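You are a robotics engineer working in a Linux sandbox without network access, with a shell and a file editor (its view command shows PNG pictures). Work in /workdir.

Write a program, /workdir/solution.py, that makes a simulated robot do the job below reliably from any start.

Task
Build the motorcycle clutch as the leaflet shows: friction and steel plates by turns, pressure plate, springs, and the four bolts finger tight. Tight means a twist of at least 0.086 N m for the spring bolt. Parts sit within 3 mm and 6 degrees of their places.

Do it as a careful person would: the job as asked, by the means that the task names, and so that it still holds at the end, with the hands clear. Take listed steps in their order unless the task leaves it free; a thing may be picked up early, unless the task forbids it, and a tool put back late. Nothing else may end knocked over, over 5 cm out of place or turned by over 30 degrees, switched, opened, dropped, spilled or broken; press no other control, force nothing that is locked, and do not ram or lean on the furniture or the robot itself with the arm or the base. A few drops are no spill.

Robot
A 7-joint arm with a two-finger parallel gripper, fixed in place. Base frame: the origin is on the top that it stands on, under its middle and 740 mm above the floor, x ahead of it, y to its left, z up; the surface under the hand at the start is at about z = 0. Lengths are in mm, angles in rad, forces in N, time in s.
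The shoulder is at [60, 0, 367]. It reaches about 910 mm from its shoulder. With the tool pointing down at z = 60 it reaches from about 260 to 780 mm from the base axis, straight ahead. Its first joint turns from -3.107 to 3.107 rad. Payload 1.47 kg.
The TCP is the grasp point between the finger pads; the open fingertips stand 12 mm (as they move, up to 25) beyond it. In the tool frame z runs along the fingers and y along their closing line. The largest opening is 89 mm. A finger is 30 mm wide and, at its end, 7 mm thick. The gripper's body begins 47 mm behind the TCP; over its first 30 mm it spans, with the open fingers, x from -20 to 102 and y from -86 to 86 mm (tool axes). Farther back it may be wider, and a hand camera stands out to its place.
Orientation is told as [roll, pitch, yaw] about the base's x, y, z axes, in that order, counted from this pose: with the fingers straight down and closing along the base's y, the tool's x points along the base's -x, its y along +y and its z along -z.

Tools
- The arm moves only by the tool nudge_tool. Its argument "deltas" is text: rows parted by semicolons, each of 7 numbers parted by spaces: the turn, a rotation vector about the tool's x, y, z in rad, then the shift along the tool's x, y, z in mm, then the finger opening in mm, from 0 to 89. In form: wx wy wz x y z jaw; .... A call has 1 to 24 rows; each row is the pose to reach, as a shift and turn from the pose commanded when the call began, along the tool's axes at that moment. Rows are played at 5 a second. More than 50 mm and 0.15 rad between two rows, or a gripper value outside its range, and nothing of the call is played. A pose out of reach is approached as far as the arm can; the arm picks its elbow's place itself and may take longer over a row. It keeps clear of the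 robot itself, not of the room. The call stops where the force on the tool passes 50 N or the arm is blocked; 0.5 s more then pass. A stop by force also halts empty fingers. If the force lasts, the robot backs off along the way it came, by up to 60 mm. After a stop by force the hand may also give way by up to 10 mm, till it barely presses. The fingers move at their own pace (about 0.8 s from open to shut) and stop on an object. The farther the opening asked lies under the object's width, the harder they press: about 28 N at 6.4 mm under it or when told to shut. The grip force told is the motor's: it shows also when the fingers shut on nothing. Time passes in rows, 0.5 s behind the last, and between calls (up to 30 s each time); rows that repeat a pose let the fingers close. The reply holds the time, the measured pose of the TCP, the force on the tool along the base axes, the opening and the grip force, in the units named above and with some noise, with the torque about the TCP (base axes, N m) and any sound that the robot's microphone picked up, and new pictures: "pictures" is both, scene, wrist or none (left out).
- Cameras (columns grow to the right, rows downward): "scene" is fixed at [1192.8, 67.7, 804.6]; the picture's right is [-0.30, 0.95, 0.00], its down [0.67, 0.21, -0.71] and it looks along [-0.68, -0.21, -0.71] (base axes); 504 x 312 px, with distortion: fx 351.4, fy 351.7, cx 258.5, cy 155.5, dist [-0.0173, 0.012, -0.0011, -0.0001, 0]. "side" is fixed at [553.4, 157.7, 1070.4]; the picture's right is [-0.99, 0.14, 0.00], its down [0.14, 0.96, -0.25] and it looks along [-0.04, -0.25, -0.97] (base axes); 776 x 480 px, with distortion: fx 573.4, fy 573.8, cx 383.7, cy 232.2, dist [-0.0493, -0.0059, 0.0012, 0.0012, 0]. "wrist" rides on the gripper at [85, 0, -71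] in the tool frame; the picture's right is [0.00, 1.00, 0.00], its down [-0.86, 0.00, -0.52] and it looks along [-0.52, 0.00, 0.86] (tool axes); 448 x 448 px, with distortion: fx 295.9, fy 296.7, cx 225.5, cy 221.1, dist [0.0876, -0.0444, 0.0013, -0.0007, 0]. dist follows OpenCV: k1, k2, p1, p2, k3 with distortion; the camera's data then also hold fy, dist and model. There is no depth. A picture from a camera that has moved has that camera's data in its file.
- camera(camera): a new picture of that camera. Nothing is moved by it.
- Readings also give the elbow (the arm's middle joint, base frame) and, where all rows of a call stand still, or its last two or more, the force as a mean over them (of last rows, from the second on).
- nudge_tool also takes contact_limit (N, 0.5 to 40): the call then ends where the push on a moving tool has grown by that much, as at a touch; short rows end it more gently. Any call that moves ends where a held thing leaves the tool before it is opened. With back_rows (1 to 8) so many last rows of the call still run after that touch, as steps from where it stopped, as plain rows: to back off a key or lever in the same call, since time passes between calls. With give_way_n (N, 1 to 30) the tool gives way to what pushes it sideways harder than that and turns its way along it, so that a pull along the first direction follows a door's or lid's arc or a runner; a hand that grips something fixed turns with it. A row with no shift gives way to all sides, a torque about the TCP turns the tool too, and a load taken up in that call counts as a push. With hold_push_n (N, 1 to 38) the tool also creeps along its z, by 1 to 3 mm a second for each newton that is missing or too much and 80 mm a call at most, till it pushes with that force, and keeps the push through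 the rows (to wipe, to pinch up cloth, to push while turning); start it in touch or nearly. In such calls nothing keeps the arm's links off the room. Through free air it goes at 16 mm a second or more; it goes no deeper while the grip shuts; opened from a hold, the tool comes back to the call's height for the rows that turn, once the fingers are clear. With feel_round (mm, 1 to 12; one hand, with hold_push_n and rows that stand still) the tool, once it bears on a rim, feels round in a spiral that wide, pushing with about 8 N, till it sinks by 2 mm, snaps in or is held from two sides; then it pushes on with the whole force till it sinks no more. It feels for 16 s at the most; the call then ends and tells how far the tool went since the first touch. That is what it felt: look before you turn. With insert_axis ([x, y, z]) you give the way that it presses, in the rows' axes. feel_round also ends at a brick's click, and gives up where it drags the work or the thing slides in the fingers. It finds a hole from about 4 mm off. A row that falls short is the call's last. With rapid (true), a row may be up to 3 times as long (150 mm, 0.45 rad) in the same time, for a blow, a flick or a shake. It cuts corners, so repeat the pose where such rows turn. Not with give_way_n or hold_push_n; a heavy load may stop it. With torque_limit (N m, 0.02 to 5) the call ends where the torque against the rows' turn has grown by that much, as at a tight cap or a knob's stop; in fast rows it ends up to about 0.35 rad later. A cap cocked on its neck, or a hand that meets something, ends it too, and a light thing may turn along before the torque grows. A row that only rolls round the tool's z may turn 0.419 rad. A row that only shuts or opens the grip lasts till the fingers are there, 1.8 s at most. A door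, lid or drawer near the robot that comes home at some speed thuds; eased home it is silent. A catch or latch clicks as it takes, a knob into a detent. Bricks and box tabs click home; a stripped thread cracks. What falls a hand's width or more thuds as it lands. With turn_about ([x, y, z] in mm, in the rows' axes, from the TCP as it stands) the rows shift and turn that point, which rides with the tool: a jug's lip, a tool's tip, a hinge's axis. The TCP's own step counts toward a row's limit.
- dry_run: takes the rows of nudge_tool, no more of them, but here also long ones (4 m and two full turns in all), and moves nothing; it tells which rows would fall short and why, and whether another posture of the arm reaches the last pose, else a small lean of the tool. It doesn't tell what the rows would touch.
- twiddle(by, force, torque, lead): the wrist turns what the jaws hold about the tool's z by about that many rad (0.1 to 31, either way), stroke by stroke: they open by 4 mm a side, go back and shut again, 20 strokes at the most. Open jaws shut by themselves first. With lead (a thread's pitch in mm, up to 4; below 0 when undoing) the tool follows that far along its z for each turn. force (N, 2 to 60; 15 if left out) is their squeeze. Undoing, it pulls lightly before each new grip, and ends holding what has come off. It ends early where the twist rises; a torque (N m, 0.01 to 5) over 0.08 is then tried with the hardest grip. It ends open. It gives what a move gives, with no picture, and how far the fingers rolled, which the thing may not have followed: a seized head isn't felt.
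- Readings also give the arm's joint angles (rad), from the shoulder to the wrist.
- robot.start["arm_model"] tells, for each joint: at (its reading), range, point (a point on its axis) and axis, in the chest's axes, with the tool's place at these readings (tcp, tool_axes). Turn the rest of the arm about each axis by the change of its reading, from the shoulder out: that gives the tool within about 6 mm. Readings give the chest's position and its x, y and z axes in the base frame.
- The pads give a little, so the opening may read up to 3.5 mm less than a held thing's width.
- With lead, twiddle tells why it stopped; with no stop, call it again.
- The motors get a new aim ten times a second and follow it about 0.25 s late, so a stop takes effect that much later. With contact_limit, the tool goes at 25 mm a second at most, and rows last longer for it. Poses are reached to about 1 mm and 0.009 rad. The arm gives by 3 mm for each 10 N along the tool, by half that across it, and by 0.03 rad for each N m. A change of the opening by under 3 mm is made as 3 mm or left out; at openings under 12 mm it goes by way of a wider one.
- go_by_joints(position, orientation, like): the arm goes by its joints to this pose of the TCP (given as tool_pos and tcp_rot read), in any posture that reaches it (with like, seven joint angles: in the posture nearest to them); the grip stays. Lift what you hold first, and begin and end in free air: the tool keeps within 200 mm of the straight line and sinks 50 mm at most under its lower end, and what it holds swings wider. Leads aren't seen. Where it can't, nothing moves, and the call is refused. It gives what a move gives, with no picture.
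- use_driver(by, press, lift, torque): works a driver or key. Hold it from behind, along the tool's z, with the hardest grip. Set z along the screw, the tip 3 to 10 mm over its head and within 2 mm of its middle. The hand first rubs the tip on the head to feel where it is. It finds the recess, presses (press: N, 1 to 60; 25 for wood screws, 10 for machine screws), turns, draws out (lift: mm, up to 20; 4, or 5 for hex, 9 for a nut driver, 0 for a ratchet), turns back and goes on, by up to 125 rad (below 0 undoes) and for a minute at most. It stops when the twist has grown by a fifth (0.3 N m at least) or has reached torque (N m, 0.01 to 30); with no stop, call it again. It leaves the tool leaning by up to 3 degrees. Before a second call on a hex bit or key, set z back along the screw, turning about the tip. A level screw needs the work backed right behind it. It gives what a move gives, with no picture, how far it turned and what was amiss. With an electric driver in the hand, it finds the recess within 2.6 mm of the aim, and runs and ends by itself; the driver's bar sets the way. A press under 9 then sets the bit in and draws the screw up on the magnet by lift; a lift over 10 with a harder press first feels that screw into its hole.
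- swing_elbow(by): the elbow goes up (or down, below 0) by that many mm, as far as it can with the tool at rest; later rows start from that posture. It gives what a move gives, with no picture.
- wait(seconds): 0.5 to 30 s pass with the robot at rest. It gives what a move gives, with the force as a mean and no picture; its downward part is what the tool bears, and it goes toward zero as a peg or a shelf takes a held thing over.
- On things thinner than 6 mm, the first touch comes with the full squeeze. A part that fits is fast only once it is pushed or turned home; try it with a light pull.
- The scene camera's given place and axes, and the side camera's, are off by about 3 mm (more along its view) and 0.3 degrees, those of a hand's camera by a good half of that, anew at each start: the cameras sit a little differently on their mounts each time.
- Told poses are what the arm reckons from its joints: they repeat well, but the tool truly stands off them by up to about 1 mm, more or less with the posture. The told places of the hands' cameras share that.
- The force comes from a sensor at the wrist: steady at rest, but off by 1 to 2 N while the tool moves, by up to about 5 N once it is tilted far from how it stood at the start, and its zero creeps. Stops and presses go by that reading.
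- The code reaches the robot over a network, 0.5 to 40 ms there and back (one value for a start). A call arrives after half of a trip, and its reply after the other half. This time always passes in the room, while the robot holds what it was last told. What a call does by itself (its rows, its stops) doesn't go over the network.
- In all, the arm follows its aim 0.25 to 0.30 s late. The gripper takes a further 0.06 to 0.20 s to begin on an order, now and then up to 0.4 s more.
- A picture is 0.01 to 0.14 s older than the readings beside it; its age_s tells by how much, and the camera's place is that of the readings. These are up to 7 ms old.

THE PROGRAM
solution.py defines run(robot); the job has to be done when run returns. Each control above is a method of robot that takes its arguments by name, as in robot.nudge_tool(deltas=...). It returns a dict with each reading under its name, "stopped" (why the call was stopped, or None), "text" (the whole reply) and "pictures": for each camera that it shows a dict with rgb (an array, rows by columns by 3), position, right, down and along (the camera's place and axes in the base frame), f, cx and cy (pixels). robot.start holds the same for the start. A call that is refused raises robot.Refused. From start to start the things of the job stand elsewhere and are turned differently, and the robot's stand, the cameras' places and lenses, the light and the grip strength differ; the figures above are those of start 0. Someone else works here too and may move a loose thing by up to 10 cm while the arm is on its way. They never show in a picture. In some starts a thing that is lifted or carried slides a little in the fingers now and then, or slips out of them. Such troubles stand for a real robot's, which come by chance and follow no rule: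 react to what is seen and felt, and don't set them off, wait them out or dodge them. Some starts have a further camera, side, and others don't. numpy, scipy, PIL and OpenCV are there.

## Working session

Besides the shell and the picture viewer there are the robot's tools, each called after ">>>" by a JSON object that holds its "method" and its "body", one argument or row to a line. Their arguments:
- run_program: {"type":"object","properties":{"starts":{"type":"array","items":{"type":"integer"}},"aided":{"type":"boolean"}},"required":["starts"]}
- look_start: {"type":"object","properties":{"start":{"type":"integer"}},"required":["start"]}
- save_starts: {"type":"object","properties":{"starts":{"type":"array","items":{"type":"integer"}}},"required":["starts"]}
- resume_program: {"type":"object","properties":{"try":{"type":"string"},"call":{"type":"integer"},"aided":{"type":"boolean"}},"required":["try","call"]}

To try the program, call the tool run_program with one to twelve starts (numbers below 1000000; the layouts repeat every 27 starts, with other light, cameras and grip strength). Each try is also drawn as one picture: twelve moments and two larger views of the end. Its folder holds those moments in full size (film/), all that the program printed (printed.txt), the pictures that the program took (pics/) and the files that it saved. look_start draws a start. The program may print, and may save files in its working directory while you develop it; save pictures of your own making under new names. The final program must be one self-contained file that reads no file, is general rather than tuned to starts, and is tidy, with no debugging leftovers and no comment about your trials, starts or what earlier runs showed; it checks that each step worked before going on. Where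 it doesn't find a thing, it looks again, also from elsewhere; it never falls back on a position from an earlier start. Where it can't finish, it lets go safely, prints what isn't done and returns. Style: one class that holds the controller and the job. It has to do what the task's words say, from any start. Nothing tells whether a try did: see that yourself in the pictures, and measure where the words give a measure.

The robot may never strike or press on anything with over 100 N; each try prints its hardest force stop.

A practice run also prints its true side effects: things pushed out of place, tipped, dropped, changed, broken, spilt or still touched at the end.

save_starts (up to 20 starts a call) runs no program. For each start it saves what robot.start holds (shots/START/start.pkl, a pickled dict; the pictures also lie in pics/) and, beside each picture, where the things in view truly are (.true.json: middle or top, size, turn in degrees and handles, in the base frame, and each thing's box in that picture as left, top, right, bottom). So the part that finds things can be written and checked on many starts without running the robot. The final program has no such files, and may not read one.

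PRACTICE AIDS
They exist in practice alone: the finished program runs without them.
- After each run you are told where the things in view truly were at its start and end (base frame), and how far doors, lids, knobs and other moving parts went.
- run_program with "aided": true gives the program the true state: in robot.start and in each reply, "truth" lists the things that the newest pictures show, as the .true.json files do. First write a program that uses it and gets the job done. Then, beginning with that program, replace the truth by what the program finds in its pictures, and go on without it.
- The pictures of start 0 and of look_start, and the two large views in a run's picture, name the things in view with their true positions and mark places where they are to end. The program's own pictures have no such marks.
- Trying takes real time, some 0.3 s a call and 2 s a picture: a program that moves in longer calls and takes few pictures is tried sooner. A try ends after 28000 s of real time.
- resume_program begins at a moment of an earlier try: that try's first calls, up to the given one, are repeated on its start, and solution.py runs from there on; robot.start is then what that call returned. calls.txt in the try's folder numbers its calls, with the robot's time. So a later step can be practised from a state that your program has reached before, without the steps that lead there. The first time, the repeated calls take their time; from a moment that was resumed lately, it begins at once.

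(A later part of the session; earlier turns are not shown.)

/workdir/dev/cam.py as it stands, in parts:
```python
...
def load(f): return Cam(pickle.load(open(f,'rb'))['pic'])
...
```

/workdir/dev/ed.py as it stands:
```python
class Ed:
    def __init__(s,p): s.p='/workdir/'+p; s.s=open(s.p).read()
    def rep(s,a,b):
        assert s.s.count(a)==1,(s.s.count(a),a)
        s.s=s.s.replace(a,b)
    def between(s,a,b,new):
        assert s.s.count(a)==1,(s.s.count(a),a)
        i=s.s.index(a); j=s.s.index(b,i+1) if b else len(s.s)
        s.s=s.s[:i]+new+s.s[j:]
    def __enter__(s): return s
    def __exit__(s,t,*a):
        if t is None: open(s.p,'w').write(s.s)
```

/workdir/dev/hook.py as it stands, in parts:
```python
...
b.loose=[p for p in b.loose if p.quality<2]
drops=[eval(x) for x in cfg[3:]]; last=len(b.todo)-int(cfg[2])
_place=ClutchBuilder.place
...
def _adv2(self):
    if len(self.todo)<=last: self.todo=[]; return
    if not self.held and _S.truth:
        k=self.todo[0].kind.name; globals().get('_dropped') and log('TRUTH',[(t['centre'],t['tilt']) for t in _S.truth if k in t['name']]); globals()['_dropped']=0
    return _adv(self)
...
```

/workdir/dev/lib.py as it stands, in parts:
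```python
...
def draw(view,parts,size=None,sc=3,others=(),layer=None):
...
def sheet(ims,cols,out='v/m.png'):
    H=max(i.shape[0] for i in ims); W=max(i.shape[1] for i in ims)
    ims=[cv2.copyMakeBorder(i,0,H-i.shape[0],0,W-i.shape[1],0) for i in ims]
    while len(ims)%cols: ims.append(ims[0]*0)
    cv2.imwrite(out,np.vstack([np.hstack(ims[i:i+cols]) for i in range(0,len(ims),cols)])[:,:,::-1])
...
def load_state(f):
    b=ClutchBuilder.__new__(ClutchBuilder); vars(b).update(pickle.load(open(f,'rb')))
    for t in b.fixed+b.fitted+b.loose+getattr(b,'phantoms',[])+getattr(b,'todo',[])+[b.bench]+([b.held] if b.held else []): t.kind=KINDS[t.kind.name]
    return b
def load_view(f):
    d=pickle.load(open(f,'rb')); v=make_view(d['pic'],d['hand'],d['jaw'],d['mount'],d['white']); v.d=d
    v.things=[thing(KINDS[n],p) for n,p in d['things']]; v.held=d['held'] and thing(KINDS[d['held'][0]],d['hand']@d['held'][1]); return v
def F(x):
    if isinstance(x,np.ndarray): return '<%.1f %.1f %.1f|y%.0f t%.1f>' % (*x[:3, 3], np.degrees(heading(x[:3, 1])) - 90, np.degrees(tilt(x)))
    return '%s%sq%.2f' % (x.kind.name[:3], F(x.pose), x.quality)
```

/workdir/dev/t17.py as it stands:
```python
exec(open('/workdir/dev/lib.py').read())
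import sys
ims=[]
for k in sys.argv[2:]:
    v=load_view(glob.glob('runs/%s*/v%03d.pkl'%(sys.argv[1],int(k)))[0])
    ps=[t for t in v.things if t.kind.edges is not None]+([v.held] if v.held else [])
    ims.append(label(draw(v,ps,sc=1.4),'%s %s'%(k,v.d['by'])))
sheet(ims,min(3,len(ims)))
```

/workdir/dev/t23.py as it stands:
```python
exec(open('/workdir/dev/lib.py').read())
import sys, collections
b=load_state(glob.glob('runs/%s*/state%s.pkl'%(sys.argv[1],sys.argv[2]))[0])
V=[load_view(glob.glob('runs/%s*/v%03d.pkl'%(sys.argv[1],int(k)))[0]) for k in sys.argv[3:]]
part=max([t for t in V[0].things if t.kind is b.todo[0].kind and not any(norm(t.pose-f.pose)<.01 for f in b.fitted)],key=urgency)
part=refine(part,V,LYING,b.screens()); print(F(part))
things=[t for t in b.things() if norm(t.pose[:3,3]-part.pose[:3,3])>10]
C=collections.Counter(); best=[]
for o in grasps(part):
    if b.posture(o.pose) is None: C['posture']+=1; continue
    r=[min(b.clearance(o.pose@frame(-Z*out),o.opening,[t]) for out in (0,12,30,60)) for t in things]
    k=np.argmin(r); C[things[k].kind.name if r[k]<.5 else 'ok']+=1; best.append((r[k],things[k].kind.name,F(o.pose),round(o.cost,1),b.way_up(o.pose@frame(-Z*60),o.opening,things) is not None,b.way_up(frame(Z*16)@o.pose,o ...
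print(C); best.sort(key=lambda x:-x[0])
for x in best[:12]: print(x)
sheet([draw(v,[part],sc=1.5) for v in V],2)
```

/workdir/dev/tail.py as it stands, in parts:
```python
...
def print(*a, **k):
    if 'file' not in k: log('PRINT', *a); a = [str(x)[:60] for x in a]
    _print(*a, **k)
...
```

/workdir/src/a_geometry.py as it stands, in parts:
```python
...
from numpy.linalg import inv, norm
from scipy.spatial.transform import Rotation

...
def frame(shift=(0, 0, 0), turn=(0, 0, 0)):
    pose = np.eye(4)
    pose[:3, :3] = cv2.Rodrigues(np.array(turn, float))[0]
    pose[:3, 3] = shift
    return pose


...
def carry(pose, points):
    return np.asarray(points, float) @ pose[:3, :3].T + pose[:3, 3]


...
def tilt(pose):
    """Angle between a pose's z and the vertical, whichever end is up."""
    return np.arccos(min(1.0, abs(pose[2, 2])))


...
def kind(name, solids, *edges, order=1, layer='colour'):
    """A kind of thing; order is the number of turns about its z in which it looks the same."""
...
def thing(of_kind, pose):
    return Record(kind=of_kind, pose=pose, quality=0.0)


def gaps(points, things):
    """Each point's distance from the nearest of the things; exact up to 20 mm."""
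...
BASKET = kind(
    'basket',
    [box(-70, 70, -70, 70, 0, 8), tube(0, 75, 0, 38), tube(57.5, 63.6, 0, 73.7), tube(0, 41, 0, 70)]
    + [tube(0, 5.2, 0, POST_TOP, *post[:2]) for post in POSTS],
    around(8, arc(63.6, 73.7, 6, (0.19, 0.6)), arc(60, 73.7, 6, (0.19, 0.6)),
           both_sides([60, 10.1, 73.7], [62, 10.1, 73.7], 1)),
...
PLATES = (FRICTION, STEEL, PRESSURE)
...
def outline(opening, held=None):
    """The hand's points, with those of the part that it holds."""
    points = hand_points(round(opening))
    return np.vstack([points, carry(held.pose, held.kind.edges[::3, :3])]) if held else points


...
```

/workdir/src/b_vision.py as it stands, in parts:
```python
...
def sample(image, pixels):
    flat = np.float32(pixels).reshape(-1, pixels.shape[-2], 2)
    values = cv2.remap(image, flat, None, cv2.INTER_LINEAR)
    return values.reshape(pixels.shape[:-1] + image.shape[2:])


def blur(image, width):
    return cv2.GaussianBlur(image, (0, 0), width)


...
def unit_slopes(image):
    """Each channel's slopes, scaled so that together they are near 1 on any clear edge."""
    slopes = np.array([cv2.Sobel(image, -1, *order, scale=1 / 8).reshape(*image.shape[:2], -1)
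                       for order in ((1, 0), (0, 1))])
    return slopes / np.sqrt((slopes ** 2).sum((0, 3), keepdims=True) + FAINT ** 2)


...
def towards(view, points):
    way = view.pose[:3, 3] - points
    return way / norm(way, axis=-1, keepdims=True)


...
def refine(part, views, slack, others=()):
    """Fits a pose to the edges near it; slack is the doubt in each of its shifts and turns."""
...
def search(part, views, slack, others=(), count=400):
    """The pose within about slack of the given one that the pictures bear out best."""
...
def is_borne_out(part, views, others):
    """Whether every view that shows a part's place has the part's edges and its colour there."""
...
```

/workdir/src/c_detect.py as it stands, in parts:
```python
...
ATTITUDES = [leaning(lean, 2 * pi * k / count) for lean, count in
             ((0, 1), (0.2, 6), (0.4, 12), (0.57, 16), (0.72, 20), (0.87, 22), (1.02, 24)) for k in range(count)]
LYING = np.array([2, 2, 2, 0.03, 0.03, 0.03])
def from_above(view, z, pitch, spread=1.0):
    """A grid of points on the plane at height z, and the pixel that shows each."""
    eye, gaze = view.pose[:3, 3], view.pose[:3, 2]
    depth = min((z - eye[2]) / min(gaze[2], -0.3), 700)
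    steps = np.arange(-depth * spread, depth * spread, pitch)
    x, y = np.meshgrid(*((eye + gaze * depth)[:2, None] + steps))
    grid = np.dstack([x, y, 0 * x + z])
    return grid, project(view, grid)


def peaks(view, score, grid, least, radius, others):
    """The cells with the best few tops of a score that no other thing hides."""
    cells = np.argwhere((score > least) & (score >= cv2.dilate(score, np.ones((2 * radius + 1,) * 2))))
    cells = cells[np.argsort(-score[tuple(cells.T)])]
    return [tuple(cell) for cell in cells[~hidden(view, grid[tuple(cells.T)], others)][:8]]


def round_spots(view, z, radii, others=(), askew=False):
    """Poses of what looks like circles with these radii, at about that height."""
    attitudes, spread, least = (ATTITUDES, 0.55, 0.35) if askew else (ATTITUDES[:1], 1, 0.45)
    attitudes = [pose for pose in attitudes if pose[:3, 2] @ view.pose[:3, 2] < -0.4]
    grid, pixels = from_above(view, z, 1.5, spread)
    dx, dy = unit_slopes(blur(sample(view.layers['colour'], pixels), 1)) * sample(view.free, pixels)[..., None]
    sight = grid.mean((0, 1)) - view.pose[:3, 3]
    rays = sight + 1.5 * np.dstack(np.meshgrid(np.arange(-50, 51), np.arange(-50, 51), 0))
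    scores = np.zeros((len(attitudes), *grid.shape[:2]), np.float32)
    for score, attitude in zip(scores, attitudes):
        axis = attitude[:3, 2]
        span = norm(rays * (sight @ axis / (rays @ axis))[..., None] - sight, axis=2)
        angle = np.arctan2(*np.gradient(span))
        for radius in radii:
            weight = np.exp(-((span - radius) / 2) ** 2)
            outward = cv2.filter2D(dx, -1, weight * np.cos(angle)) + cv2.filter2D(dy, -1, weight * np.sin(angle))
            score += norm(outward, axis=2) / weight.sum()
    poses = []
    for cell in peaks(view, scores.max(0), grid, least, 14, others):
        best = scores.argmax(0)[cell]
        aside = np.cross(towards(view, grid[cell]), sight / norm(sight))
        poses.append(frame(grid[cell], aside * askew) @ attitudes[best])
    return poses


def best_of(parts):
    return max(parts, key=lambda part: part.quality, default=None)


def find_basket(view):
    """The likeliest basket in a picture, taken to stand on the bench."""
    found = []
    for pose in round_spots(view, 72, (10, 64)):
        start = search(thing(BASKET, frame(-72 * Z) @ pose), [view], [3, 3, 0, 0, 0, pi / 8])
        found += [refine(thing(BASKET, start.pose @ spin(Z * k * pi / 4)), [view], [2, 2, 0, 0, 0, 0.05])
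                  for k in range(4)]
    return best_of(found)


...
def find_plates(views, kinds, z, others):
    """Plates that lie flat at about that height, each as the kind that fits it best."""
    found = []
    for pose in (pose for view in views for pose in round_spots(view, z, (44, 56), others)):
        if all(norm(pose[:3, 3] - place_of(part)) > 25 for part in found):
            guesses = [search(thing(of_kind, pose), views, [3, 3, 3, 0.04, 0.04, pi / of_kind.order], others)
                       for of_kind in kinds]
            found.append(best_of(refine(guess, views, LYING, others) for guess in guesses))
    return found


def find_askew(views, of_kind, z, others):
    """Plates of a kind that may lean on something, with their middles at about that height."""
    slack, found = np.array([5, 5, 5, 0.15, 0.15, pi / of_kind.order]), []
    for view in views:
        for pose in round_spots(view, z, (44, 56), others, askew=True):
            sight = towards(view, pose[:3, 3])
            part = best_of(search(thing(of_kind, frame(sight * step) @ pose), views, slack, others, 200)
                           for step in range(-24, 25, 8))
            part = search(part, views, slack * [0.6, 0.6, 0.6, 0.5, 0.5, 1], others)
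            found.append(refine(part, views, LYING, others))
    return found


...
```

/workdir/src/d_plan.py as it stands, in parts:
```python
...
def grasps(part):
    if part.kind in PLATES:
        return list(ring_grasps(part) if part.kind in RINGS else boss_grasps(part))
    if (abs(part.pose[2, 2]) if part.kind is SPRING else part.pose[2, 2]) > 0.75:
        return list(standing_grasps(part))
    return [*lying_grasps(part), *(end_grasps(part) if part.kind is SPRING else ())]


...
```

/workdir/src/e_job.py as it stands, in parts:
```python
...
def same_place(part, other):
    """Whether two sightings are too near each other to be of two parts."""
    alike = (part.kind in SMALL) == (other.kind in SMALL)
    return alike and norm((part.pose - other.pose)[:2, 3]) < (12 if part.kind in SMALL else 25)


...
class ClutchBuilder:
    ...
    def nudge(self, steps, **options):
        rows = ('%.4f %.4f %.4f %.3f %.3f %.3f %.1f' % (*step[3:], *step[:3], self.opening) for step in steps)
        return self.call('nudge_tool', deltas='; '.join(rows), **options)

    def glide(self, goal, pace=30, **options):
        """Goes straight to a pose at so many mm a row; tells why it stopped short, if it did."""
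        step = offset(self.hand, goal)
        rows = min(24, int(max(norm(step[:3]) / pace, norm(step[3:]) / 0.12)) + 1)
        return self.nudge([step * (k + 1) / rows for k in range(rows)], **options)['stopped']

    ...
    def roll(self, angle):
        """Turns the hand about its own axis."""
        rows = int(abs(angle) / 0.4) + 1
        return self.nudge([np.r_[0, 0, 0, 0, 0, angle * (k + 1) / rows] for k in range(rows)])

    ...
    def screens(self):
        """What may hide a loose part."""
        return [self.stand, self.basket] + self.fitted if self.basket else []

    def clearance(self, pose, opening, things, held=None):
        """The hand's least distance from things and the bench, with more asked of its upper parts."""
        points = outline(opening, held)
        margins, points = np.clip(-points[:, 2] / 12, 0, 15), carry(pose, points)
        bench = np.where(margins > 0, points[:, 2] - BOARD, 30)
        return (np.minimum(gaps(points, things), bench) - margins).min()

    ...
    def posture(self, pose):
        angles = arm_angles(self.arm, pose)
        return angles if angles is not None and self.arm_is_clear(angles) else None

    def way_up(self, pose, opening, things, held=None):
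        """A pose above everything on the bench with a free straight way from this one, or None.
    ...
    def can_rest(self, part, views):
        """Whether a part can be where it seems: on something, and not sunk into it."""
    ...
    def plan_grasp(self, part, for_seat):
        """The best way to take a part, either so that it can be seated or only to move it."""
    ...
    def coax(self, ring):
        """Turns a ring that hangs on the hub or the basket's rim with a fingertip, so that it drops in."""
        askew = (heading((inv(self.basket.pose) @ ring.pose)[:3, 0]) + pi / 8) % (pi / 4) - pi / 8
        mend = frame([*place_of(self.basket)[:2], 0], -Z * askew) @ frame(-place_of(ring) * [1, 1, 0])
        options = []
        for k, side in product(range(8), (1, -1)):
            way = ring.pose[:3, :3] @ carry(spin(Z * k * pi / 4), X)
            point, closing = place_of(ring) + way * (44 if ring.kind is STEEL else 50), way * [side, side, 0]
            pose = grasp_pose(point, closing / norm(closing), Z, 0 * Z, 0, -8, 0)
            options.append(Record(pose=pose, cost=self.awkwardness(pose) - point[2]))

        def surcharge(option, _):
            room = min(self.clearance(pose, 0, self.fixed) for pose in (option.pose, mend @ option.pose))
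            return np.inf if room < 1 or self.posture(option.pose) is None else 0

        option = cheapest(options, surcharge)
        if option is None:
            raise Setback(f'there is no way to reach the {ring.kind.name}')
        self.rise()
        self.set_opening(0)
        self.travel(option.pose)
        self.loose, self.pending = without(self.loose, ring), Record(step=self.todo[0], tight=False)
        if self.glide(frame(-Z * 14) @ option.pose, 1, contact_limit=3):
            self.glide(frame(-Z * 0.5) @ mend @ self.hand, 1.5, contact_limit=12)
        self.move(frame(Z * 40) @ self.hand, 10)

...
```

```bash
cd /workdir; cat > /tmp/e.py <<'EOF'
exec(open('/workdir/dev/ed.py').read())
with Ed('src/e_job.py') as e:
    e.rep('''            self.glide(frame(-Z * 0.5) @ mend @ self.hand, 1.5, contact_limit=12)
''','''            self.nudge([np.zeros(6)] * 3, hold_push_n=6)
            self.glide(mend @ self.hand, 2, hold_push_n=6)
''')
EOF
python3 /tmp/e.py; echo "035_start47 26 1 (70,0,125,0) (12,5,125,0) (0,70,125,0) (-25,0,125,0) (0,0,104,-12) (-75,30,125,0) (5,-12,125,10) (0,40,125,0)" > dev/resume.txt; sed -i 's/last=len(b.todo)-int(cfg\[2\])/last=len(b.todo)-int(cfg[2])/; s/    if len(self.todo)<=last: self.todo=\[\]; return/    if len(self.todo)<=last and not drops: self.todo=[]; return/' dev/hook_stress.py; cp dev/hook_stress.py dev/hook.py;  dev/mk
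```

```text
(no output)
```

>>> {"method": "resume_program", "body": {
  "try": "035_start47",
  "call": 155,
  "aided": true
}}

```text
start 47: the program ran to its end; ended at 3192 s after 440 calls; force stops 0; side effects: pressed on lean to north with the arm or base; picture: runs/036_start47/film.png
truly, at the start (base frame, mm): friction plate middle [708.0, -133.0, 18.0], turned 135.0 degrees; steel plate middle [438.0, 137.0, 17.0], turned 137.0 degrees; friction plate middle [595.0, -246.0, 18.0], turned 135.0 degrees; steel plate middle [316.0, 33.0, 17.0], turned 129.0 degrees; friction plate middle [818.0, -243.0, 18.0], turned 135.0 degrees; steel plate middle [342.0, 232.0, 17.0], turned 135.0 degrees; friction plate middle [705.0, -356.0, 18.0], turned 135.0 degrees; pressure plate middle [228.0, 133.0, 18.0], turned 134.0 degrees; clutch spring middle [615.0, -37.0, 17.0], turned 128.0 degrees; clutch spring middle [589.0, -64.0, 11.0], turned 160.0 degrees; clutch spring middle [546.0, 17.0, 17.0], turned 131.0 degrees; clutch spring middle [502.0, 57.0, 17.0], turned 144.0 degrees; spring bolt middle [713.0, -6.0, 9.0], turned -49.0 degrees; spring bolt middle [600.0, 4.0, 17.0], turned -113.0 degrees; spring bolt middle [610.0, 83.0, 11.0], turned 71.0 degrees; spring bolt middle [510.0, 190.0, 11.0], turned -26.0 degrees
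truly, at the end (base frame, mm): steel plate middle [479.0, -101.0, 53.0], turned 45.0 degrees; friction plate middle [505.0, -101.0, 83.0], turned 44.0 degrees; steel plate middle [316.0, 33.0, 17.0], turned 129.0 degrees; friction plate middle [479.0, -101.0, 55.0], turned 45.0 degrees; steel plate middle [479.0, -101.0, 58.0], turned 45.0 degrees; friction plate middle [523.0, -145.0, 46.0], turned 45.0 degrees; pressure plate middle [228.0, 133.0, 18.0], turned 134.0 degrees; clutch spring middle [615.0, -37.0, 17.0], turned 128.0 degrees; clutch spring middle [589.0, -64.0, 11.0], turned 160.0 degrees; clutch spring middle [546.0, 17.0, 17.0], turned 131.0 degrees; clutch spring middle [502.0, 57.0, 17.0], turned 144.0 degrees; spring bolt middle [713.0, -6.0, 9.0], turned -49.0 degrees; spring bolt middle [600.0, 4.0, 17.0], turned -113.0 degrees; spring bolt middle [610.0, 83.0, 11.0], turned 71.0 degrees; spring bolt middle [510.0, 190.0, 11.0], turned -26.0 degrees; leaflet middle [305.0, -325.0, 133.0], turned 127.0 degrees
Setback: the steel plate is not in its seat.
Setback: the friction plate slipped out of the fingers.
Setback: there is no way to take the friction plate.
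Setback: the friction plate slipped out of the fingers.
Setback: the friction plate is not in its seat.
Setback: a move fell short: the arm was blocked (upper arm o
Setback: a move fell short: the arm was blocked (upper arm o
Setback: a move fell short: the arm was blocked (upper arm o
Setback: a move fell short: the arm was blocked (upper arm o
Setback: a move fell short: the arm was blocked (upper arm o
Setback: a move fell short: the arm was blocked (upper arm o
Not fitted: friction plate, steel plate, friction plate, pressure plate,
fitted 4 real 3515
```

```bash
cd /workdir; dev/sl 036 | grep -v "slipped out\|not in its seat" | head -90
```

```text
4 inspect ste<478.0 -101.6 71.5|y-204 t0.5>q0.53  
4 plan_grasp   (8s)
4 plan_grasp   (7s)
8 * nudge_tool stopped in row 11: the force on the tool changed by as much  [460.7, -141.9, 95] F [0.4, 0, 0.6] w 0.0 
11 coax  <447.9 -133.1 131.2|y-225 t0.1> 
18 sight_fitted ste<477.9 -102.1 72.2|y-249 t1.6>q0.56 v4 
22 inspect ste<478.0 -102.1 71.5|y-249 t1.8>q0.50  
22 plan_grasp   (8s)
22 plan_grasp   (7s)
26 * nudge_tool stopped in row 13: the force on the tool changed by as much  [496.3, -61.3, 96.1] F [0.9, -0.2, 0.6] w 0.0 
29 coax  <509.4 -70.2 133.2|y-225 t0.3> 
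34 sight_fitted ste<478.8 -101.1 59.0|y-225 t0.5>q0.48 v7 
36 inspect fri<705.0 -356.2 18.9|y-0 t0.3>q0.67  
36 plan_grasp {pose=<668.2 -319.3 40.2|y-135 t0.3> touch=False total=2.85}  
50 pick  [21.10 fri<-0.2 52.2 21.9|y-134 t0.1>q0.00 [-0.5  1.1  0.   1.1 -0.   0.9 -1.3]] 
54 DROP 70 0 125 0
56 TRUTH [([595, -246, 18], 0), ([479, -101, 55], 0), ([523, -145, 46], 45)]
79 search_for  [fri<594.9 -246.7 17.7|y-0 t0.9>q0.46 fri<524.8 -147.2 49.9|y-49 t42.1>q0.44] (129s)
83 inspect fri<522.9 -145.1 46.5|y-45 t45.0>q0.63  
83 plan_grasp   (10s)
83 PRINT Setback: there is no way to take the friction plate.
143 search_for  [fri<594.9 -246.7 17.7|y-0 t0.9>q0.46] (295s)
145 inspect fri<595.2 -246.4 18.7|y-0 t0.6>q0.65  
145 plan_grasp {pose=<632.3 -283.4 39.4|y-135 t0.6> touch=False total=2.67}  
155 pick  [21.10 fri<-0.6 -52.2 21.2|y-136 t0.5>q0.00 [-0.5  1.   0.   1.4 -0.   0.8 -1.2]] 
159 DROP 12 5 125 0
161 TRUTH [([505, -101, 83], 17), ([479, -101, 55], 0), ([523, -145, 46], 45)]
170 sight_fitted  v60 
215 * go_by_joints the arm was blocked (upper arm on something outside); the co [210.1, 66.8, 267.3] F [0.5, -0.2, -0.5] w 88.3 {'the upper 
215 PRINT Setback: a move fell short: the arm was blocked (upper arm on something outside); the commanded pose is now the measured one.
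260 * go_by_joints the arm was blocked (upper arm on something outside); the co [216.6, 75.3, 267.8] F [0.2, -0.3, -0.4] w 88.3 {'the upper 
260 PRINT Setback: a move fell short: the arm was blocked (upper arm on something outside); the commanded pose is now the measured one.
305 * go_by_joints the arm was blocked (upper arm on something outside); the co [214.4, 71, 261.5] F [0, -0.6, -0.2] w 88.3 {'the upper 
305 PRINT Setback: a move fell short: the arm was blocked (upper arm on something outside); the commanded pose is now the measured one.
350 * go_by_joints the arm was blocked (upper arm on something outside); the co [214, 70.6, 260.3] F [0.5, -0.8, -0.8] w 88.3 {'the upper 
350 PRINT Setback: a move fell short: the arm was blocked (upper arm on something outside); the commanded pose is now the measured one.
395 * go_by_joints the arm was blocked (upper arm on something outside); the co [217, 74.2, 267.3] F [-0.1, -0.7, -0.5] w 88.3 {'the upper
395 PRINT Setback: a move fell short: the arm was blocked (upper arm on something outside); the commanded pose is now the measured one.
440 * go_by_joints the arm was blocked (upper arm on something outside); the co [208.3, 66.5, 267.3] F [-0.1, -0.2, -1] w 88.3 {'the upper
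440 PRINT Setback: a move fell short: the arm was blocked (upper arm on something outside); the commanded pose is now the measured one.
440 PRINT Not fitted: friction plate, steel plate, friction plate, pressure plate, spring, spring, spring, spring, bolt, bolt, bolt, bolt
```

```bash
cd /workdir; sed -n '213,216p' runs/036_start47/c.txt | cut -c1-260; dev/lg 036 600 | grep -m1 "upper arm"; python3 - <<'EOF'
import pickle,glob
for f in sorted(glob.glob('/workdir/runs/036*/v*.pkl'))[:90]:
    d=pickle.load(open(f,'rb'))
    if 56<d['call']<100 or 170<d['call']<183: print(f[-7:-4],d['call'],d['hand'][:3,3].round(),end='; ')
EOF
python3 dev/t17.py 036 12 13 14 15 61 62
```

```text
213 swing travel go_by_joints  {'position': [605.4370701347477, -414.2113061066718, 250.75861857030498]} -> [605.3, -414.1, 250.5] [0.002, 0.098, 0.522] F [0.6, -0.3, -0.6] w 88.3 None
214 look _look2 nudge_tool 0.0000 0.0000 0.0000 0.000 0.000 0.000 89.0 {'pictures': 'wrist'} -> [605.4, -414.0, 250.7] [0.002, 0.097, 0.524] F [0.8, -0.2, -0.6] w 88.3 None
215 swing travel go_by_joints  {'position': [203.16317129248546, 65.15468590841783, 260.617621251128]} -> [210.1, 66.8, 267.3] [-0.002, 0.306, 1.557] F [0.5, -0.2, -0.5] w 88.3 the arm was blocked (upper arm on something outside); the commanded pose is now the
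216 swing travel go_by_joints  {'position': [478.57987119195326, -174.77557427140295, 321.7586209725739]} -> [478.0, -173.7, 321.6] [0.003, 0.1, 1.569] F [0.5, -0.4, -0.3] w 88.3 None
 215  1355    * go_by_joints the arm was blocked (upper arm on something outside); the co [210.1, 66.8, 267.3] F [0.5, -0.2, -0.5] w 88.3 {'the upper arm leant on something, up to 47 N': '', 'hardest press of base, trunk or arm so far': '46 N'}
012 61 [ 593. -188.  251.]; 013 63 [ 466. -187.  251.]; 014 65 [ 592. -187.  250.]; 015 67 [593. -38. 225.]; 016 69 [442. -38. 322.]; 017 71 [ 442. -165.  322.]; 018 73 [ 669. -180.  251.]; 019 75 [606. -71. 251.]; 020 77 [ 584. -266.  251.]; 021 79 [ 499. -241.  260.]; 022 81 [ 523. -150.  209.]; 023 83 [ 596. -147.  192.]; 024 85 [ 599. -147.  251.]; 025 87 [ 488. -211.  251.]; 026 89 [ 598. -147.  251.]; 027 91 [ 590. -259.  225.]; 028 93 [ 552. -102.  322.]; 029 95 [442. -38. 322.]; 030 97 [ 670. -107.  251.]; 031 99 [ 606. -217.  251.]; 061 172 [ 415. -138.  322.]; 062 174 [ 542. -138.  322.]; 063 176 [479. -28. 322.]; 064 178 [ 415. -138.  321.]; 065 180 [ 542. -138.  322.]; 066 182 [479. -28. 322.]; 
```

View /workdir/v/m.png

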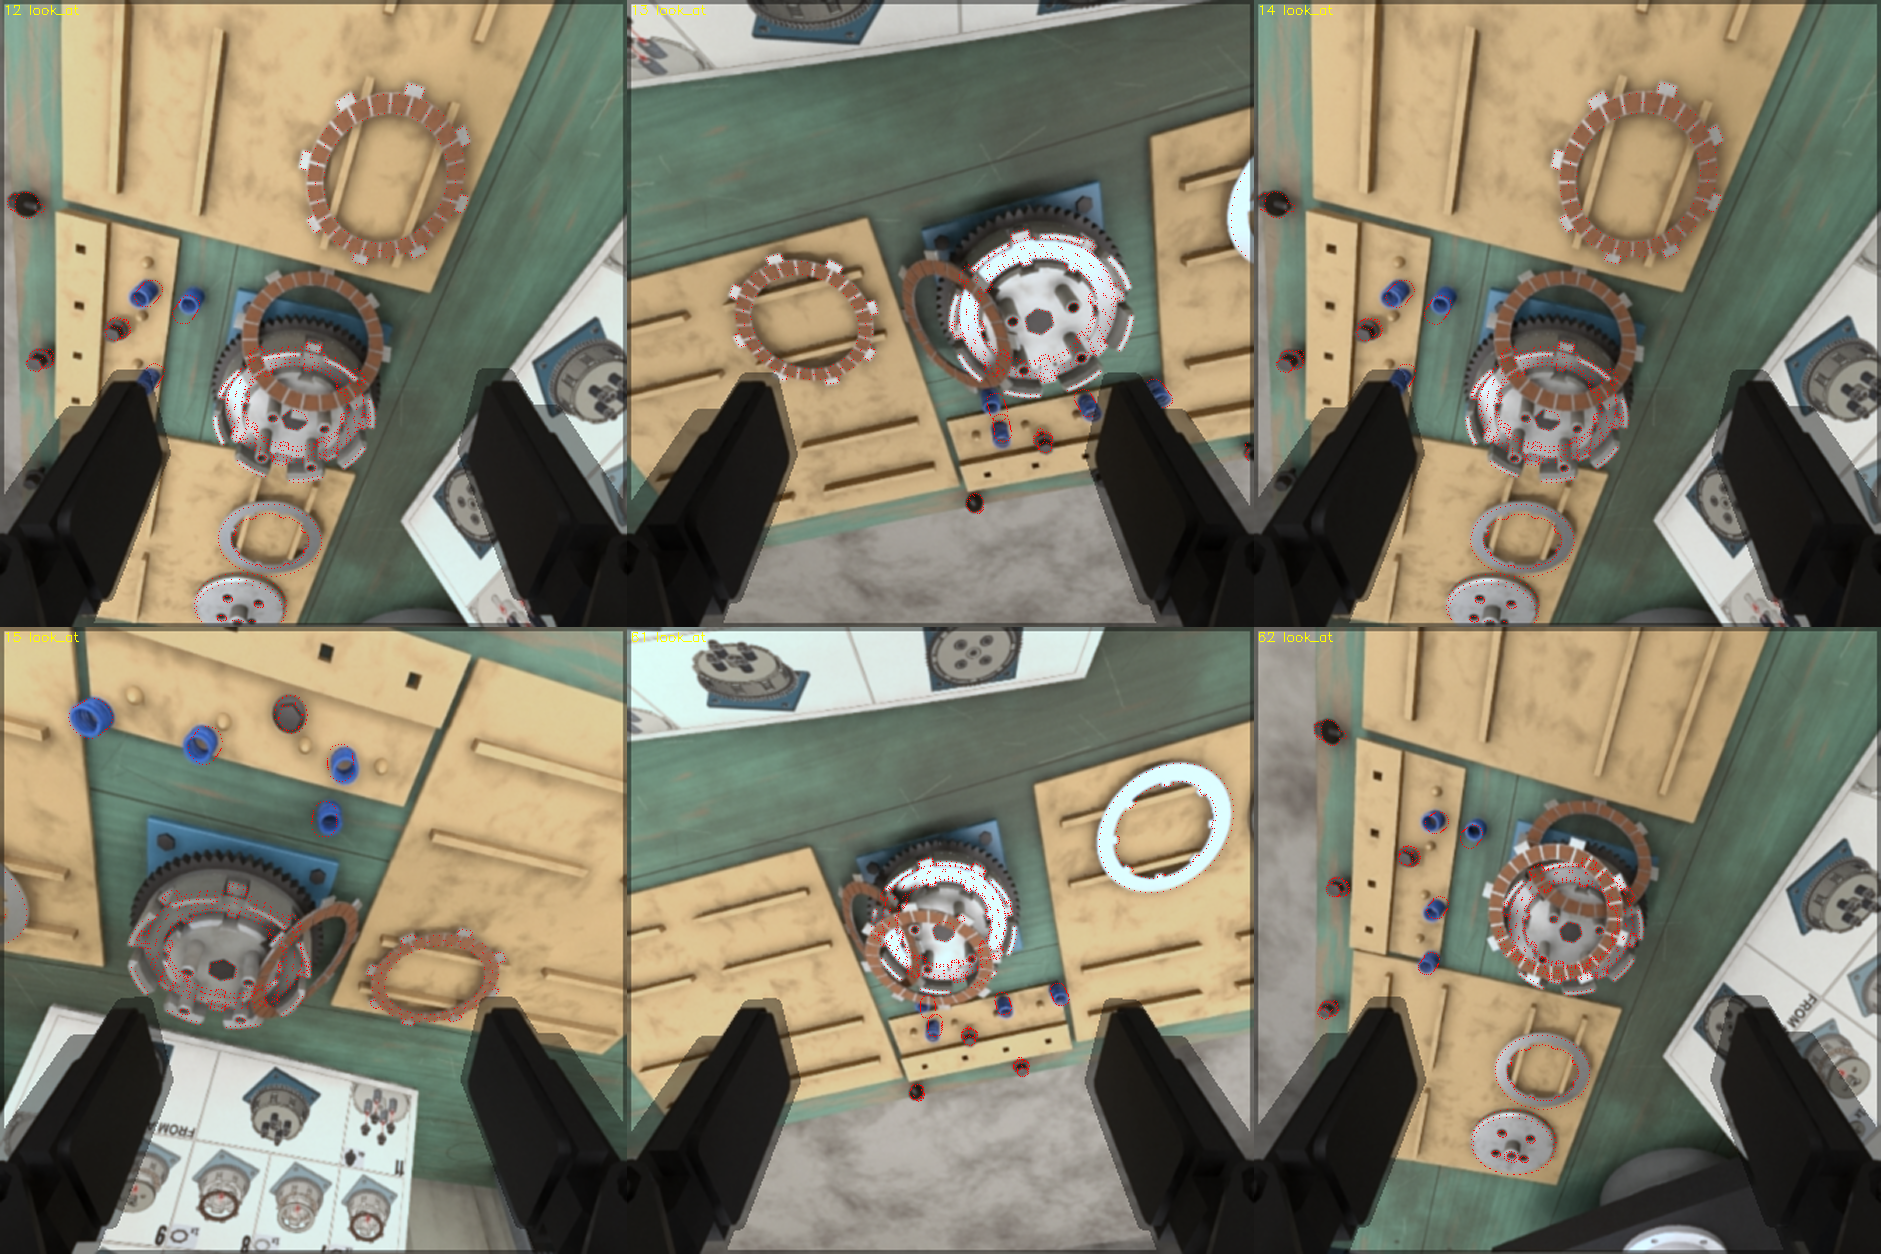

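```bash
cd /workdir; cat > dev/t24.py <<'EOF'
# rank of true askew rings among the Hough peaks, for several scorings
exec(open('/workdir/dev/lib.py').read())
from scipy import fft
import sys
def cases(pats):
    for r,ks in pats:
        for k in ks:
            v=load_view(glob.glob('runs/%s*/v%03d.pkl'%(r,k))[0])
            T=[t for t in v.d['truth'] if 'plate' in t['name'] and 8<t['tilt']<172]
            yield r,k,v,T
PATS=[('029',[1,2,3,4]),('030',[20,21,22,25,26]),('033',[22,23,24]),('036',[12,13,15,16,17,18,19,61,62,63])]
def scores(view,z,mode,pitch=2):
    att=[p for p in ATTITUDES if p[:3,2]@view.pose[:3,2]<-0.4]
    grid,px=from_above(view,z,pitch,.5)
    dx,dy=unit_slopes(blur(sample(view.layers['colour'],px),.8))*sample(view.free,px)[...,None]
    g=dx+1j*dy
    if mode=='free': g=(g*g).sum(2,keepdims=True)
    n=fft.next_fast_len(len(grid)); G=fft.fft2(g,(n,n),axes=(0,1))
    sight=grid.mean((0,1))-view.pose[:3,3]; s=fft.fftfreq(n,1/n)*pitch
    rays=sight+np.dstack(np.meshgrid(s,s,0)); out=[]
    for a in att:
        axis=a[:3,2]; span=norm(rays*(sight@axis/np.minimum(rays@axis,-1))[...,None]-sight,axis=2)
        e=(np.roll(span,-1,1)-np.roll(span,1,1))+1j*(np.roll(span,-1,0)-np.roll(span,1,0)); e/=abs(e)+1e-9
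        w1,w2=[np.exp(-((span-r)/2)**2) for r in (44,56)]
        ks={'free':[(w1+w2)*e*e],'band':[(w2-w1)*e],'two':[w1*e,w2*e]}[mode]
        sc=0
        for k in ks:
            c=fft.ifft2(G*np.conj(fft.fft2(np.complex64(k)))[...,None],axes=(0,1)).real[:len(grid),:len(grid)]/abs(k).sum()
            sc=sc+(c[...,0] if mode=='free' else norm(c,axis=2))/len(ks)
        out.append(sc)
    return grid,np.array(out),att
if __name__=='__main__':
  for r,k,v,T in cases(PATS):
    for t in T:
        c=np.array(t['centre']); z=85 if c[2]>60 else 40; line=''
        ray=c-v.pose[:3,3]; c2=v.pose[:3,3]+ray*(z-v.pose[2,3])/ray[2]
        for mode in ('two','band','free'):
            t0=time.time(); grid,S,att=scores(v,z,mode); m=S.max(0)
            cells=np.argwhere(m>=cv2.dilate(m,np.ones((9,9)))); cells=cells[np.argsort(-m[tuple(cells.T)])]
            d=norm(grid[tuple(cells.T)]-c2,axis=1); i=np.argmax(d<7)
            line+=' | %s rank %2d s%.2f top%.2f t%2.0f %.1fs'%(mode,i if d[i]<7 else -1,m[tuple(cells[i])],m.max(),np.degrees(tilt(att[S.argmax(0)[tuple(cells[i])]])),time.time()-t0)
        print(r,k,t['name'][:3],t['tilt'],line,flush=True)
EOF
python3 dev/t24.py
```

```text
029 1 ste 43  | two rank  3 s0.55 top0.74 t41 0.7s | band rank  2 s0.49 top0.69 t41 0.6s | free rank  0 s0.73 top0.73 t50 0.4s
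029 2 ste 43  | two rank  0 s0.90 top0.90 t58 0.6s | band rank  0 s0.90 top0.90 t58 0.4s | free rank  0 s0.83 top0.83 t58 0.3s
029 3 ste 43  | two rank -1 s0.58 top0.58 t11 0.6s | band rank -1 s0.57 top0.57 t11 0.4s | free rank  2 s0.49 top0.57 t41 0.3s
029 4 ste 43  | two rank  0 s0.79 top0.79 t50 0.6s | band rank  0 s0.78 top0.78 t50 0.4s | free rank  0 s0.79 top0.79 t50 0.3s
030 25 fri 46  | two rank -1 s0.77 top0.77 t11 0.4s | band rank  0 s0.74 top0.74 t41 0.3s | free rank  0 s0.70 top0.70 t41 0.2s
030 26 fri 46  | two rank  0 s0.76 top0.76 t41 0.3s | band rank  0 s0.76 top0.76 t41 0.2s | free rank  0 s0.74 top0.74 t50 0.1s
033 22 fri 49  | two rank  0 s0.59 top0.59 t50 0.5s | band rank  0 s0.58 top0.58 t50 0.3s | free rank -1 s0.63 top0.63 t41 0.2s
033 23 fri 49  | two rank  0 s0.86 top0.86 t50 0.5s | band rank  0 s0.82 top0.82 t50 0.3s | free rank  0 s0.78 top0.78 t50 0.2s
033 24 fri 49  | two rank  0 s0.59 top0.59 t50 0.5s | band rank  0 s0.58 top0.58 t50 0.3s | free rank -1 s0.63 top0.63 t33 0.2s
036 12 fri 45  | two rank  0 s0.70 top0.70 t23 0.5s | band rank  0 s0.68 top0.68 t23 0.3s | free rank  0 s0.56 top0.56 t33 0.2s
036 13 fri 45  | two rank  1 s0.58 top0.62 t41 0.5s | band rank  0 s0.57 top0.57 t41 0.3s | free rank  0 s0.68 top0.68 t50 0.2s
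036 15 fri 45  | two rank  1 s0.50 top0.51 t41 0.3s | band rank  0 s0.47 top0.47 t41 0.2s | free rank  0 s0.57 top0.57 t41 0.2s
036 16 fri 45  | two rank -1 s0.60 top0.60 t23 0.7s | band rank 16 s0.36 top0.58 t41 0.5s | free rank 17 s0.39 top0.44 t41 0.3s
036 17 fri 45  | two rank  0 s0.70 top0.70 t58 0.6s | band rank  0 s0.70 top0.70 t58 0.4s | free rank  0 s0.71 top0.71 t58 0.3s
036 18 fri 45  | two rank -1 s0.60 top0.60 t11 0.4s | band rank -1 s0.57 top0.57 t11 0.3s | free rank -1 s0.46 top0.46 t33 0.2s
036 19 fri 45  | two rank -1 s0.60 top0.60 t11 0.4s | band rank  3 s0.43 top0.58 t41 0.3s | free rank  0 s0.66 top0.66 t41 0.2s
036 61 fri 17  | two rank  0 s0.64 top0.64 t23 0.5s | band rank  0 s0.64 top0.64 t23 0.4s | free rank  1 s0.51 top0.54 t23 0.3s
036 61 fri 45  | two rank  2 s0.54 top0.62 t50 0.9s | band rank  1 s0.54 top0.62 t50 0.6s | free rank  1 s0.56 top0.56 t50 0.4s
036 62 fri 17  | two rank  0 s0.66 top0.66 t41 0.5s | band rank  0 s0.65 top0.65 t41 0.4s | free rank  1 s0.55 top0.62 t11 0.3s
036 62 fri 45  | two rank  1 s0.65 top0.73 t58 0.7s | band rank  1 s0.65 top0.73 t58 0.4s | free rank  1 s0.61 top0.76 t58 0.3s
036 63 fri 17  | two rank  0 s0.70 top0.70 t23 0.4s | band rank  0 s0.68 top0.68 t23 0.3s | free rank  0 s0.58 top0.58 t23 0.2s
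036 63 fri 45  | two rank -1 s0.63 top0.63 t11 0.6s | band rank 33 s0.31 top0.59 t50 0.5s | free rank -1 s0.54 top0.54 t11 0.3s
```

```bash
cd /workdir; cat > /tmp/e.py <<'EOF'
exec(open('/workdir/dev/ed.py').read())
with Ed('src/c_detect.py') as e:
    e.between('def round_spots','def best_of','''def round_spots(view, z, shapes, others=(), askew=False):
    """Poses of what looks round at about that height; a shape is a circle's radius or a band's two."""
    attitudes, pitch, spread, least = (ATTITUDES, 2, 0.5, 0.33) if askew else (ATTITUDES[:1], 1.5, 1, 0.45)
    attitudes = [pose for pose in attitudes if pose[:3, 2] @ view.pose[:3, 2] < -0.35]
    grid, pixels = from_above(view, z, pitch, spread)
    dx, dy = unit_slopes(blur(sample(view.layers['colour'], pixels), 1)) * sample(view.free, pixels)[..., None]
    spectrum = fft.fft2(dx + 1j * dy, axes=(0, 1))
    steps, sight = fft.fftfreq(len(grid)) * len(grid) * pitch, grid.mean((0, 1)) - view.pose[:3, 3]
    rays = sight + np.dstack(np.meshgrid(steps, steps, 0))
    scores = np.zeros((len(attitudes), *grid.shape[:2]), np.float32)
    for score, attitude in zip(scores, attitudes):
        axis = attitude[:3, 2]
        span = norm(rays * (sight @ axis / np.minimum(rays @ axis, -1))[..., None] - sight, axis=2)
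        outward = np.exp(1j * np.arctan2(*np.gradient(span)))
        for radii in shapes:
            weight = sum((-1) ** k * np.exp(-((span - radius) / 2) ** 2) for k, radius in enumerate(radii))
            kernel = fft.fft2(np.complex64(weight * outward / abs(weight).sum())).conj()
            score += norm(fft.ifft2(spectrum * kernel[..., None], axes=(0, 1)).real, axis=2)
    poses = []
    for cell in peaks(view, scores.max(0), grid, least, 5 if askew else 14, others):
        aside = np.cross(towards(view, grid[cell]), sight / norm(sight))
        poses.append(frame(grid[cell], aside * askew) @ attitudes[scores[:, cell[0], cell[1]].argmax()])
    return poses


''')
    e.rep("steps = np.arange(-depth * spread, depth * spread, pitch)","steps = pitch * fft.next_fast_len(int(2 * depth * spread / pitch))\n    steps = np.arange(-steps / 2, steps / 2, pitch)")
    e.rep("    steps = pitch * fft.next_fast_len(int(2 * depth * spread / pitch))\n    steps = np.arange(-steps / 2, steps / 2, pitch)","    count = fft.next_fast_len(int(2 * depth * spread / pitch))\n    steps = pitch * (np.arange(count) - count / 2)")
    e.rep("round_spots(view, 72, (10, 64))","round_spots(view, 72, [[10], [64]])")
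    e.rep("round_spots(view, z, (44, 56), others))","round_spots(view, z, [[44], [56]], others))")
    e.rep("round_spots(view, z, (44, 56), others, askew=True):","round_spots(view, z, [[44, 56]], askew=True)[:5]:")
with Ed('src/a_geometry.py') as e:
    e.rep("from scipy.spatial","from scipy import fft\nfrom scipy.spatial")
EOF
python3 /tmp/e.py; cat > dev/t25.py <<'EOF'
# whole askew search on saved pairs of views
exec(open('/workdir/dev/lib.py').read())
import sys
for r,st,pairs,z in [('036',56,[(12,13),(14,15),(16,17),(18,19)],40),('036',170,[(61,62),(63,64)],85),('033',82,[(22,23)],40),('030',88,[(25,26)],40)]:
    b=load_state(glob.glob('runs/%s*/state%s.pkl'%(r,st))[0])
    for p in pairs:
        V=[load_view(glob.glob('runs/%s*/v%03d.pkl'%(r,k))[0]) for k in p]; t=time.time()
        P=sorted(find_askew(V,b.todo[0].kind,z,b.screens()),key=lambda p:-p.quality)
        print(r,p,'%.0fs'%(time.time()-t),[F(q)+'%d%d'%(b.can_rest(q,V),is_borne_out(q,V,b.screens())) for i,q in enumerate(P) if q.quality>.3 and not any(same_place(q,o) for o in P[:i])])
for f in ['028_start31/v001','028_start31/v002','028_start47/v001']:
    v=load_view('runs/%s.pkl'%f); print(F(find_basket(v)))
for f in ['028_start31/v010','028_start31/v011','028_start47/v010','028_start47/v011']:
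    v=load_view('runs/%s.pkl'%f); print([F(p) for p in find_plates([v],PLATES,18,[t for t in v.things if t.kind is BASKET])])
EOF
python3 dev/t25.py; python3 dev/t23.py 036 83 22 23
```

```text
036 (12, 13) 4s ['fri<522.9 -145.3 46.5|y-45 t45.0>q0.5511', 'fri<596.2 -245.2 26.1|y-224 t10.4>q0.3511']
036 (14, 15) 4s ['fri<595.2 -246.7 17.4|y-135 t0.5>q0.5511', 'fri<522.7 -145.1 46.1|y-45 t45.0>q0.5311']
036 (16, 17) 5s ['fri<595.1 -246.4 18.4|y-90 t0.4>q0.4711']
036 (18, 19) 4s ['fri<522.9 -145.0 46.8|y-80 t45.4>q0.5311', 'fri<595.2 -246.2 18.2|y-45 t0.4>q0.5211']
036 (61, 62) 5s ['fri<505.1 -101.5 84.2|y-3 t17.2>q0.5911', 'fri<522.7 -146.2 52.1|y-46 t44.4>q0.3311']
036 (63, 64) 4s ['fri<504.9 -101.2 83.8|y-3 t17.1>q0.5711']
033 (22, 23) 4s ['fri<595.2 -246.6 18.0|y-135 t0.5>q0.6011', 'fri<552.2 -114.4 48.9|y-10 t48.7>q0.5811']
030 (25, 26) 3s ['fri<417.5 -148.3 47.3|y-170 t46.0>q0.6311']
bas<507.1 116.8 0.0|y-0 t0.0>q0.56
bas<506.9 116.7 0.0|y-0 t0.0>q0.57
bas<479.0 -101.2 0.0|y-225 t0.0>q0.53
['ste<317.1 263.3 18.2|y-1 t0.1>q0.57', 'ste<166.3 256.9 17.6|y-1 t1.0>q0.56', 'ste<323.4 95.9 18.2|y-0 t0.2>q0.48', 'pre<191.7 121.6 16.8|y-5 t0.1>q0.66', 'pre<451.8 300.8 21.3|y-32 t2.0>q0.12', 'ste<163.8 145.4 21.4|y15 t2.1>q0.10', 'pre<381.6 168.4 15.2|y-18 t1.7>q0.09', 'pre<455.1 268.9 17.0|y21 t2.8>q0.16']
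['fri<694.4 95.8 17.5|y-0 t0.4>q0.46', 'fri<849.1 95.8 17.5|y-0 t0.3>q0.48', 'fri<694.7 255.7 17.6|y-0 t0.3>q0.51', 'fri<849.4 255.5 17.5|y-0 t0.3>q0.50', 'fri<772.9 175.8 22.9|y-6 t3.2>q0.11', 'ste<565.3 195.1 18.3|y0 t3.6>q0.11', 'pre<544.5 286.0 14.5|y-22 t3.5>q0.11', 'pre<607.7 183.5 16.4|y2 t2.7>q0.09']
['ste<436.1 136.6 19.7|y2 t0.6>q0.57', 'ste<341.2 231.1 19.0|y0 t0.3>q0.57', 'ste<315.4 33.0 19.9|y-6 t0.8>q0.50', 'pre<227.2 133.2 17.5|y-46 t0.4>q0.65', 'pre<553.3 61.2 13.4|y33 t3.0>q0.16', 'ste<164.4 -104.7 22.1|y0 t2.4>q0.11', 'pre<426.8 26.8 18.1|y-20 t2.9>q0.13', 'ste<185.4 130.5 16.5|y-21 t0.4>q0.10']
['fri<595.0 -246.7 18.2|y-0 t0.4>q0.46', 'fri<704.5 -356.3 18.1|y0 t0.5>q0.48', 'fri<817.6 -243.3 19.1|y-0 t0.2>q0.50', 'fri<708.4 -133.6 18.5|y0 t0.6>q0.51', 'fri<706.3 -245.7 22.1|y-7 t1.7>q0.10', 'ste<643.0 -32.5 14.3|y-13 t1.5>q0.15', 'pre<709.0 -392.5 15.7|y34 t1.5>q0.12', 'pre<641.1 -312.6 17.3|y16 t2.7>q0.08']
fri<523.6 -145.6 48.0|y-46 t44.0>q0.51
Counter({'basket': 1100, 'posture': 934, 'room of the leaflet': 227, 'rails, bar and pegs': 73, 'friction plate': 46, 'stand': 26, 'ok': 26})
(np.float64(2.5699163325724466), 'basket', '<578.5 -150.3 38.0|y-81 t46.6>', np.float64(2.4), True, True)
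(np.float64(2.367041300250509), 'basket', '<579.0 -149.6 39.1|y-81 t44.0>', np.float64(0.0), True, True)
(np.float64(2.367041300250509), 'basket', '<579.0 -149.6 39.1|y-81 t44.0>', 0, True, True)
(np.float64(2.367041300250509), 'basket', '<579.0 -149.6 39.1|y-261 t44.0>', np.float64(0.0), True, True)
(np.float64(2.367041300250509), 'basket', '<579.0 -149.6 39.1|y-261 t44.0>', 0, True, True)
(np.float64(1.9374947086488277), 'basket', '<577.0 -150.6 37.0|y-83 t47.6>', np.float64(6.3), True, True)
(np.float64(1.776559035880112), 'basket', '<577.4 -150.1 38.1|y-83 t44.9>', np.float64(3.9), True, True)
(np.float64(1.625816952785243), 'basket', '<577.9 -149.4 39.2|y-83 t42.2>', np.float64(1.5), True, True)
(np.float64(1.625816952785243), 'basket', '<577.9 -149.4 39.2|y-263 t42.2>', np.float64(1.5), True, True)
(np.float64(1.6091395940839561), 'basket', '<579.5 -147.8 38.5|y-79 t43.5>', np.float64(3.9), True, True)
(np.float64(1.6091395940839561), 'basket', '<579.5 -147.8 38.5|y-259 t43.5>', np.float64(3.9), True, True)
(np.float64(1.5011296524020281), 'basket', '<578.9 -148.2 39.3|y-81 t41.5>', np.float64(2.4), True, True)
```

```bash
cd /workdir; cat > dev/t23.py <<'EOF'
exec(open('/workdir/dev/lib.py').read())
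import sys, collections
b=load_state(glob.glob('runs/%s*/state%s.pkl'%(sys.argv[1],sys.argv[2]))[0])
V=[load_view(glob.glob('runs/%s*/v%03d.pkl'%(sys.argv[1],int(k)))[0]) for k in sys.argv[3:]]
part=max([t for t in V[0].things if t.kind is b.todo[0].kind and not any(norm(t.pose-f.pose)<.01 for f in b.fitted)],key=urgency)
part=refine(search(part,V,[5,5,5,.1,.1,.1],b.screens()),V,LYING,b.screens()); print(F(part))
things=[t for t in b.things() if norm(t.pose[:3,3]-part.pose[:3,3])>10]
C=collections.Counter(); best=[]
for o in grasps(part):
    if b.posture(o.pose) is None: C['posture']+=1; continue
    r=[min(b.clearance(o.pose@frame(-Z*out),o.opening,[t]) for out in (0,12,30,60)) for t in things]
    tips=outline(o.opening); tips=tips[tips[:,2]>12]-Z*(o.depth-o.least); g=gaps(carry(o.pose,tips),[b.bench]).min()
    k=np.argmin(r); C[things[k].kind.name if r[k]<.5 else 'ok']+=1
    best.append((round(min(r[k],g+.5),1),round(g,1),things[k].kind.name,F(o.pose),round(o.cost,1),b.posture(o.pose@frame(-Z*60)) is not None,b.way_up(o.pose@frame(-Z*60),o.opening,things) is not None,b.way_up(frame(Z*16)@o.pose,o.width,things,thing(part.kind,inv(o.pose)@part.pose)) is not None))
print(C); best.sort(key=lambda x:-x[0])
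for x in best[:24:2]: print(*x)
b.loose=[t for t in b.loose if not same_place(t,part)]+[part]
print(b.plan_grasp(part,False))
sheet([draw(v,[part],sc=1.5) for v in V],2)
EOF
python3 dev/t23.py 036 83 22 23
```

```text
fri<522.9 -145.1 46.5|y-45 t45.0>q0.63
Counter({'basket': 1128, 'posture': 939, 'room of the leaflet': 200, 'friction plate': 58, 'rails, bar and pegs': 55, 'stand': 48, 'ok': 4})
0.5 0.1 basket <578.0 -147.8 35.5|y-80 t45.0> 0.0 False True True
0.5 0.1 basket <578.0 -147.8 35.5|y-260 t45.0> 0.0 False True True
-0.0 -0.5 basket <575.9 -149.0 33.5|y-82 t48.3> 6.3 False True True
-0.2 -0.1 basket <576.9 -147.7 35.6|y-82 t43.0> 1.5 False True True
-0.4 0.0 basket <577.9 -146.4 35.7|y-80 t42.6> 2.4 False True True
-0.6 -0.5 basket <574.9 -148.7 33.5|y-84 t46.6> 7.8 False True True
-0.7 20.0 basket <500.3 -123.0 98.8|y-135 t19.2> 13.5 True True True
-0.8 0.5 basket <575.3 -148.2 34.6|y-84 t43.8> 5.4 False True True
-0.9 -0.4 basket <575.7 -147.5 35.7|y-264 t41.1> 3.0 False True True
-1.0 20.0 basket <501.7 -124.4 99.1|y-135 t24.9> 10.5 True True True
-1.1 0.4 basket <578.2 -144.7 34.8|y-78 t42.5> 6.3 False True True
-1.1 -0.3 basket <576.7 -146.3 35.7|y-262 t40.5> 3.9 False True True
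None
```

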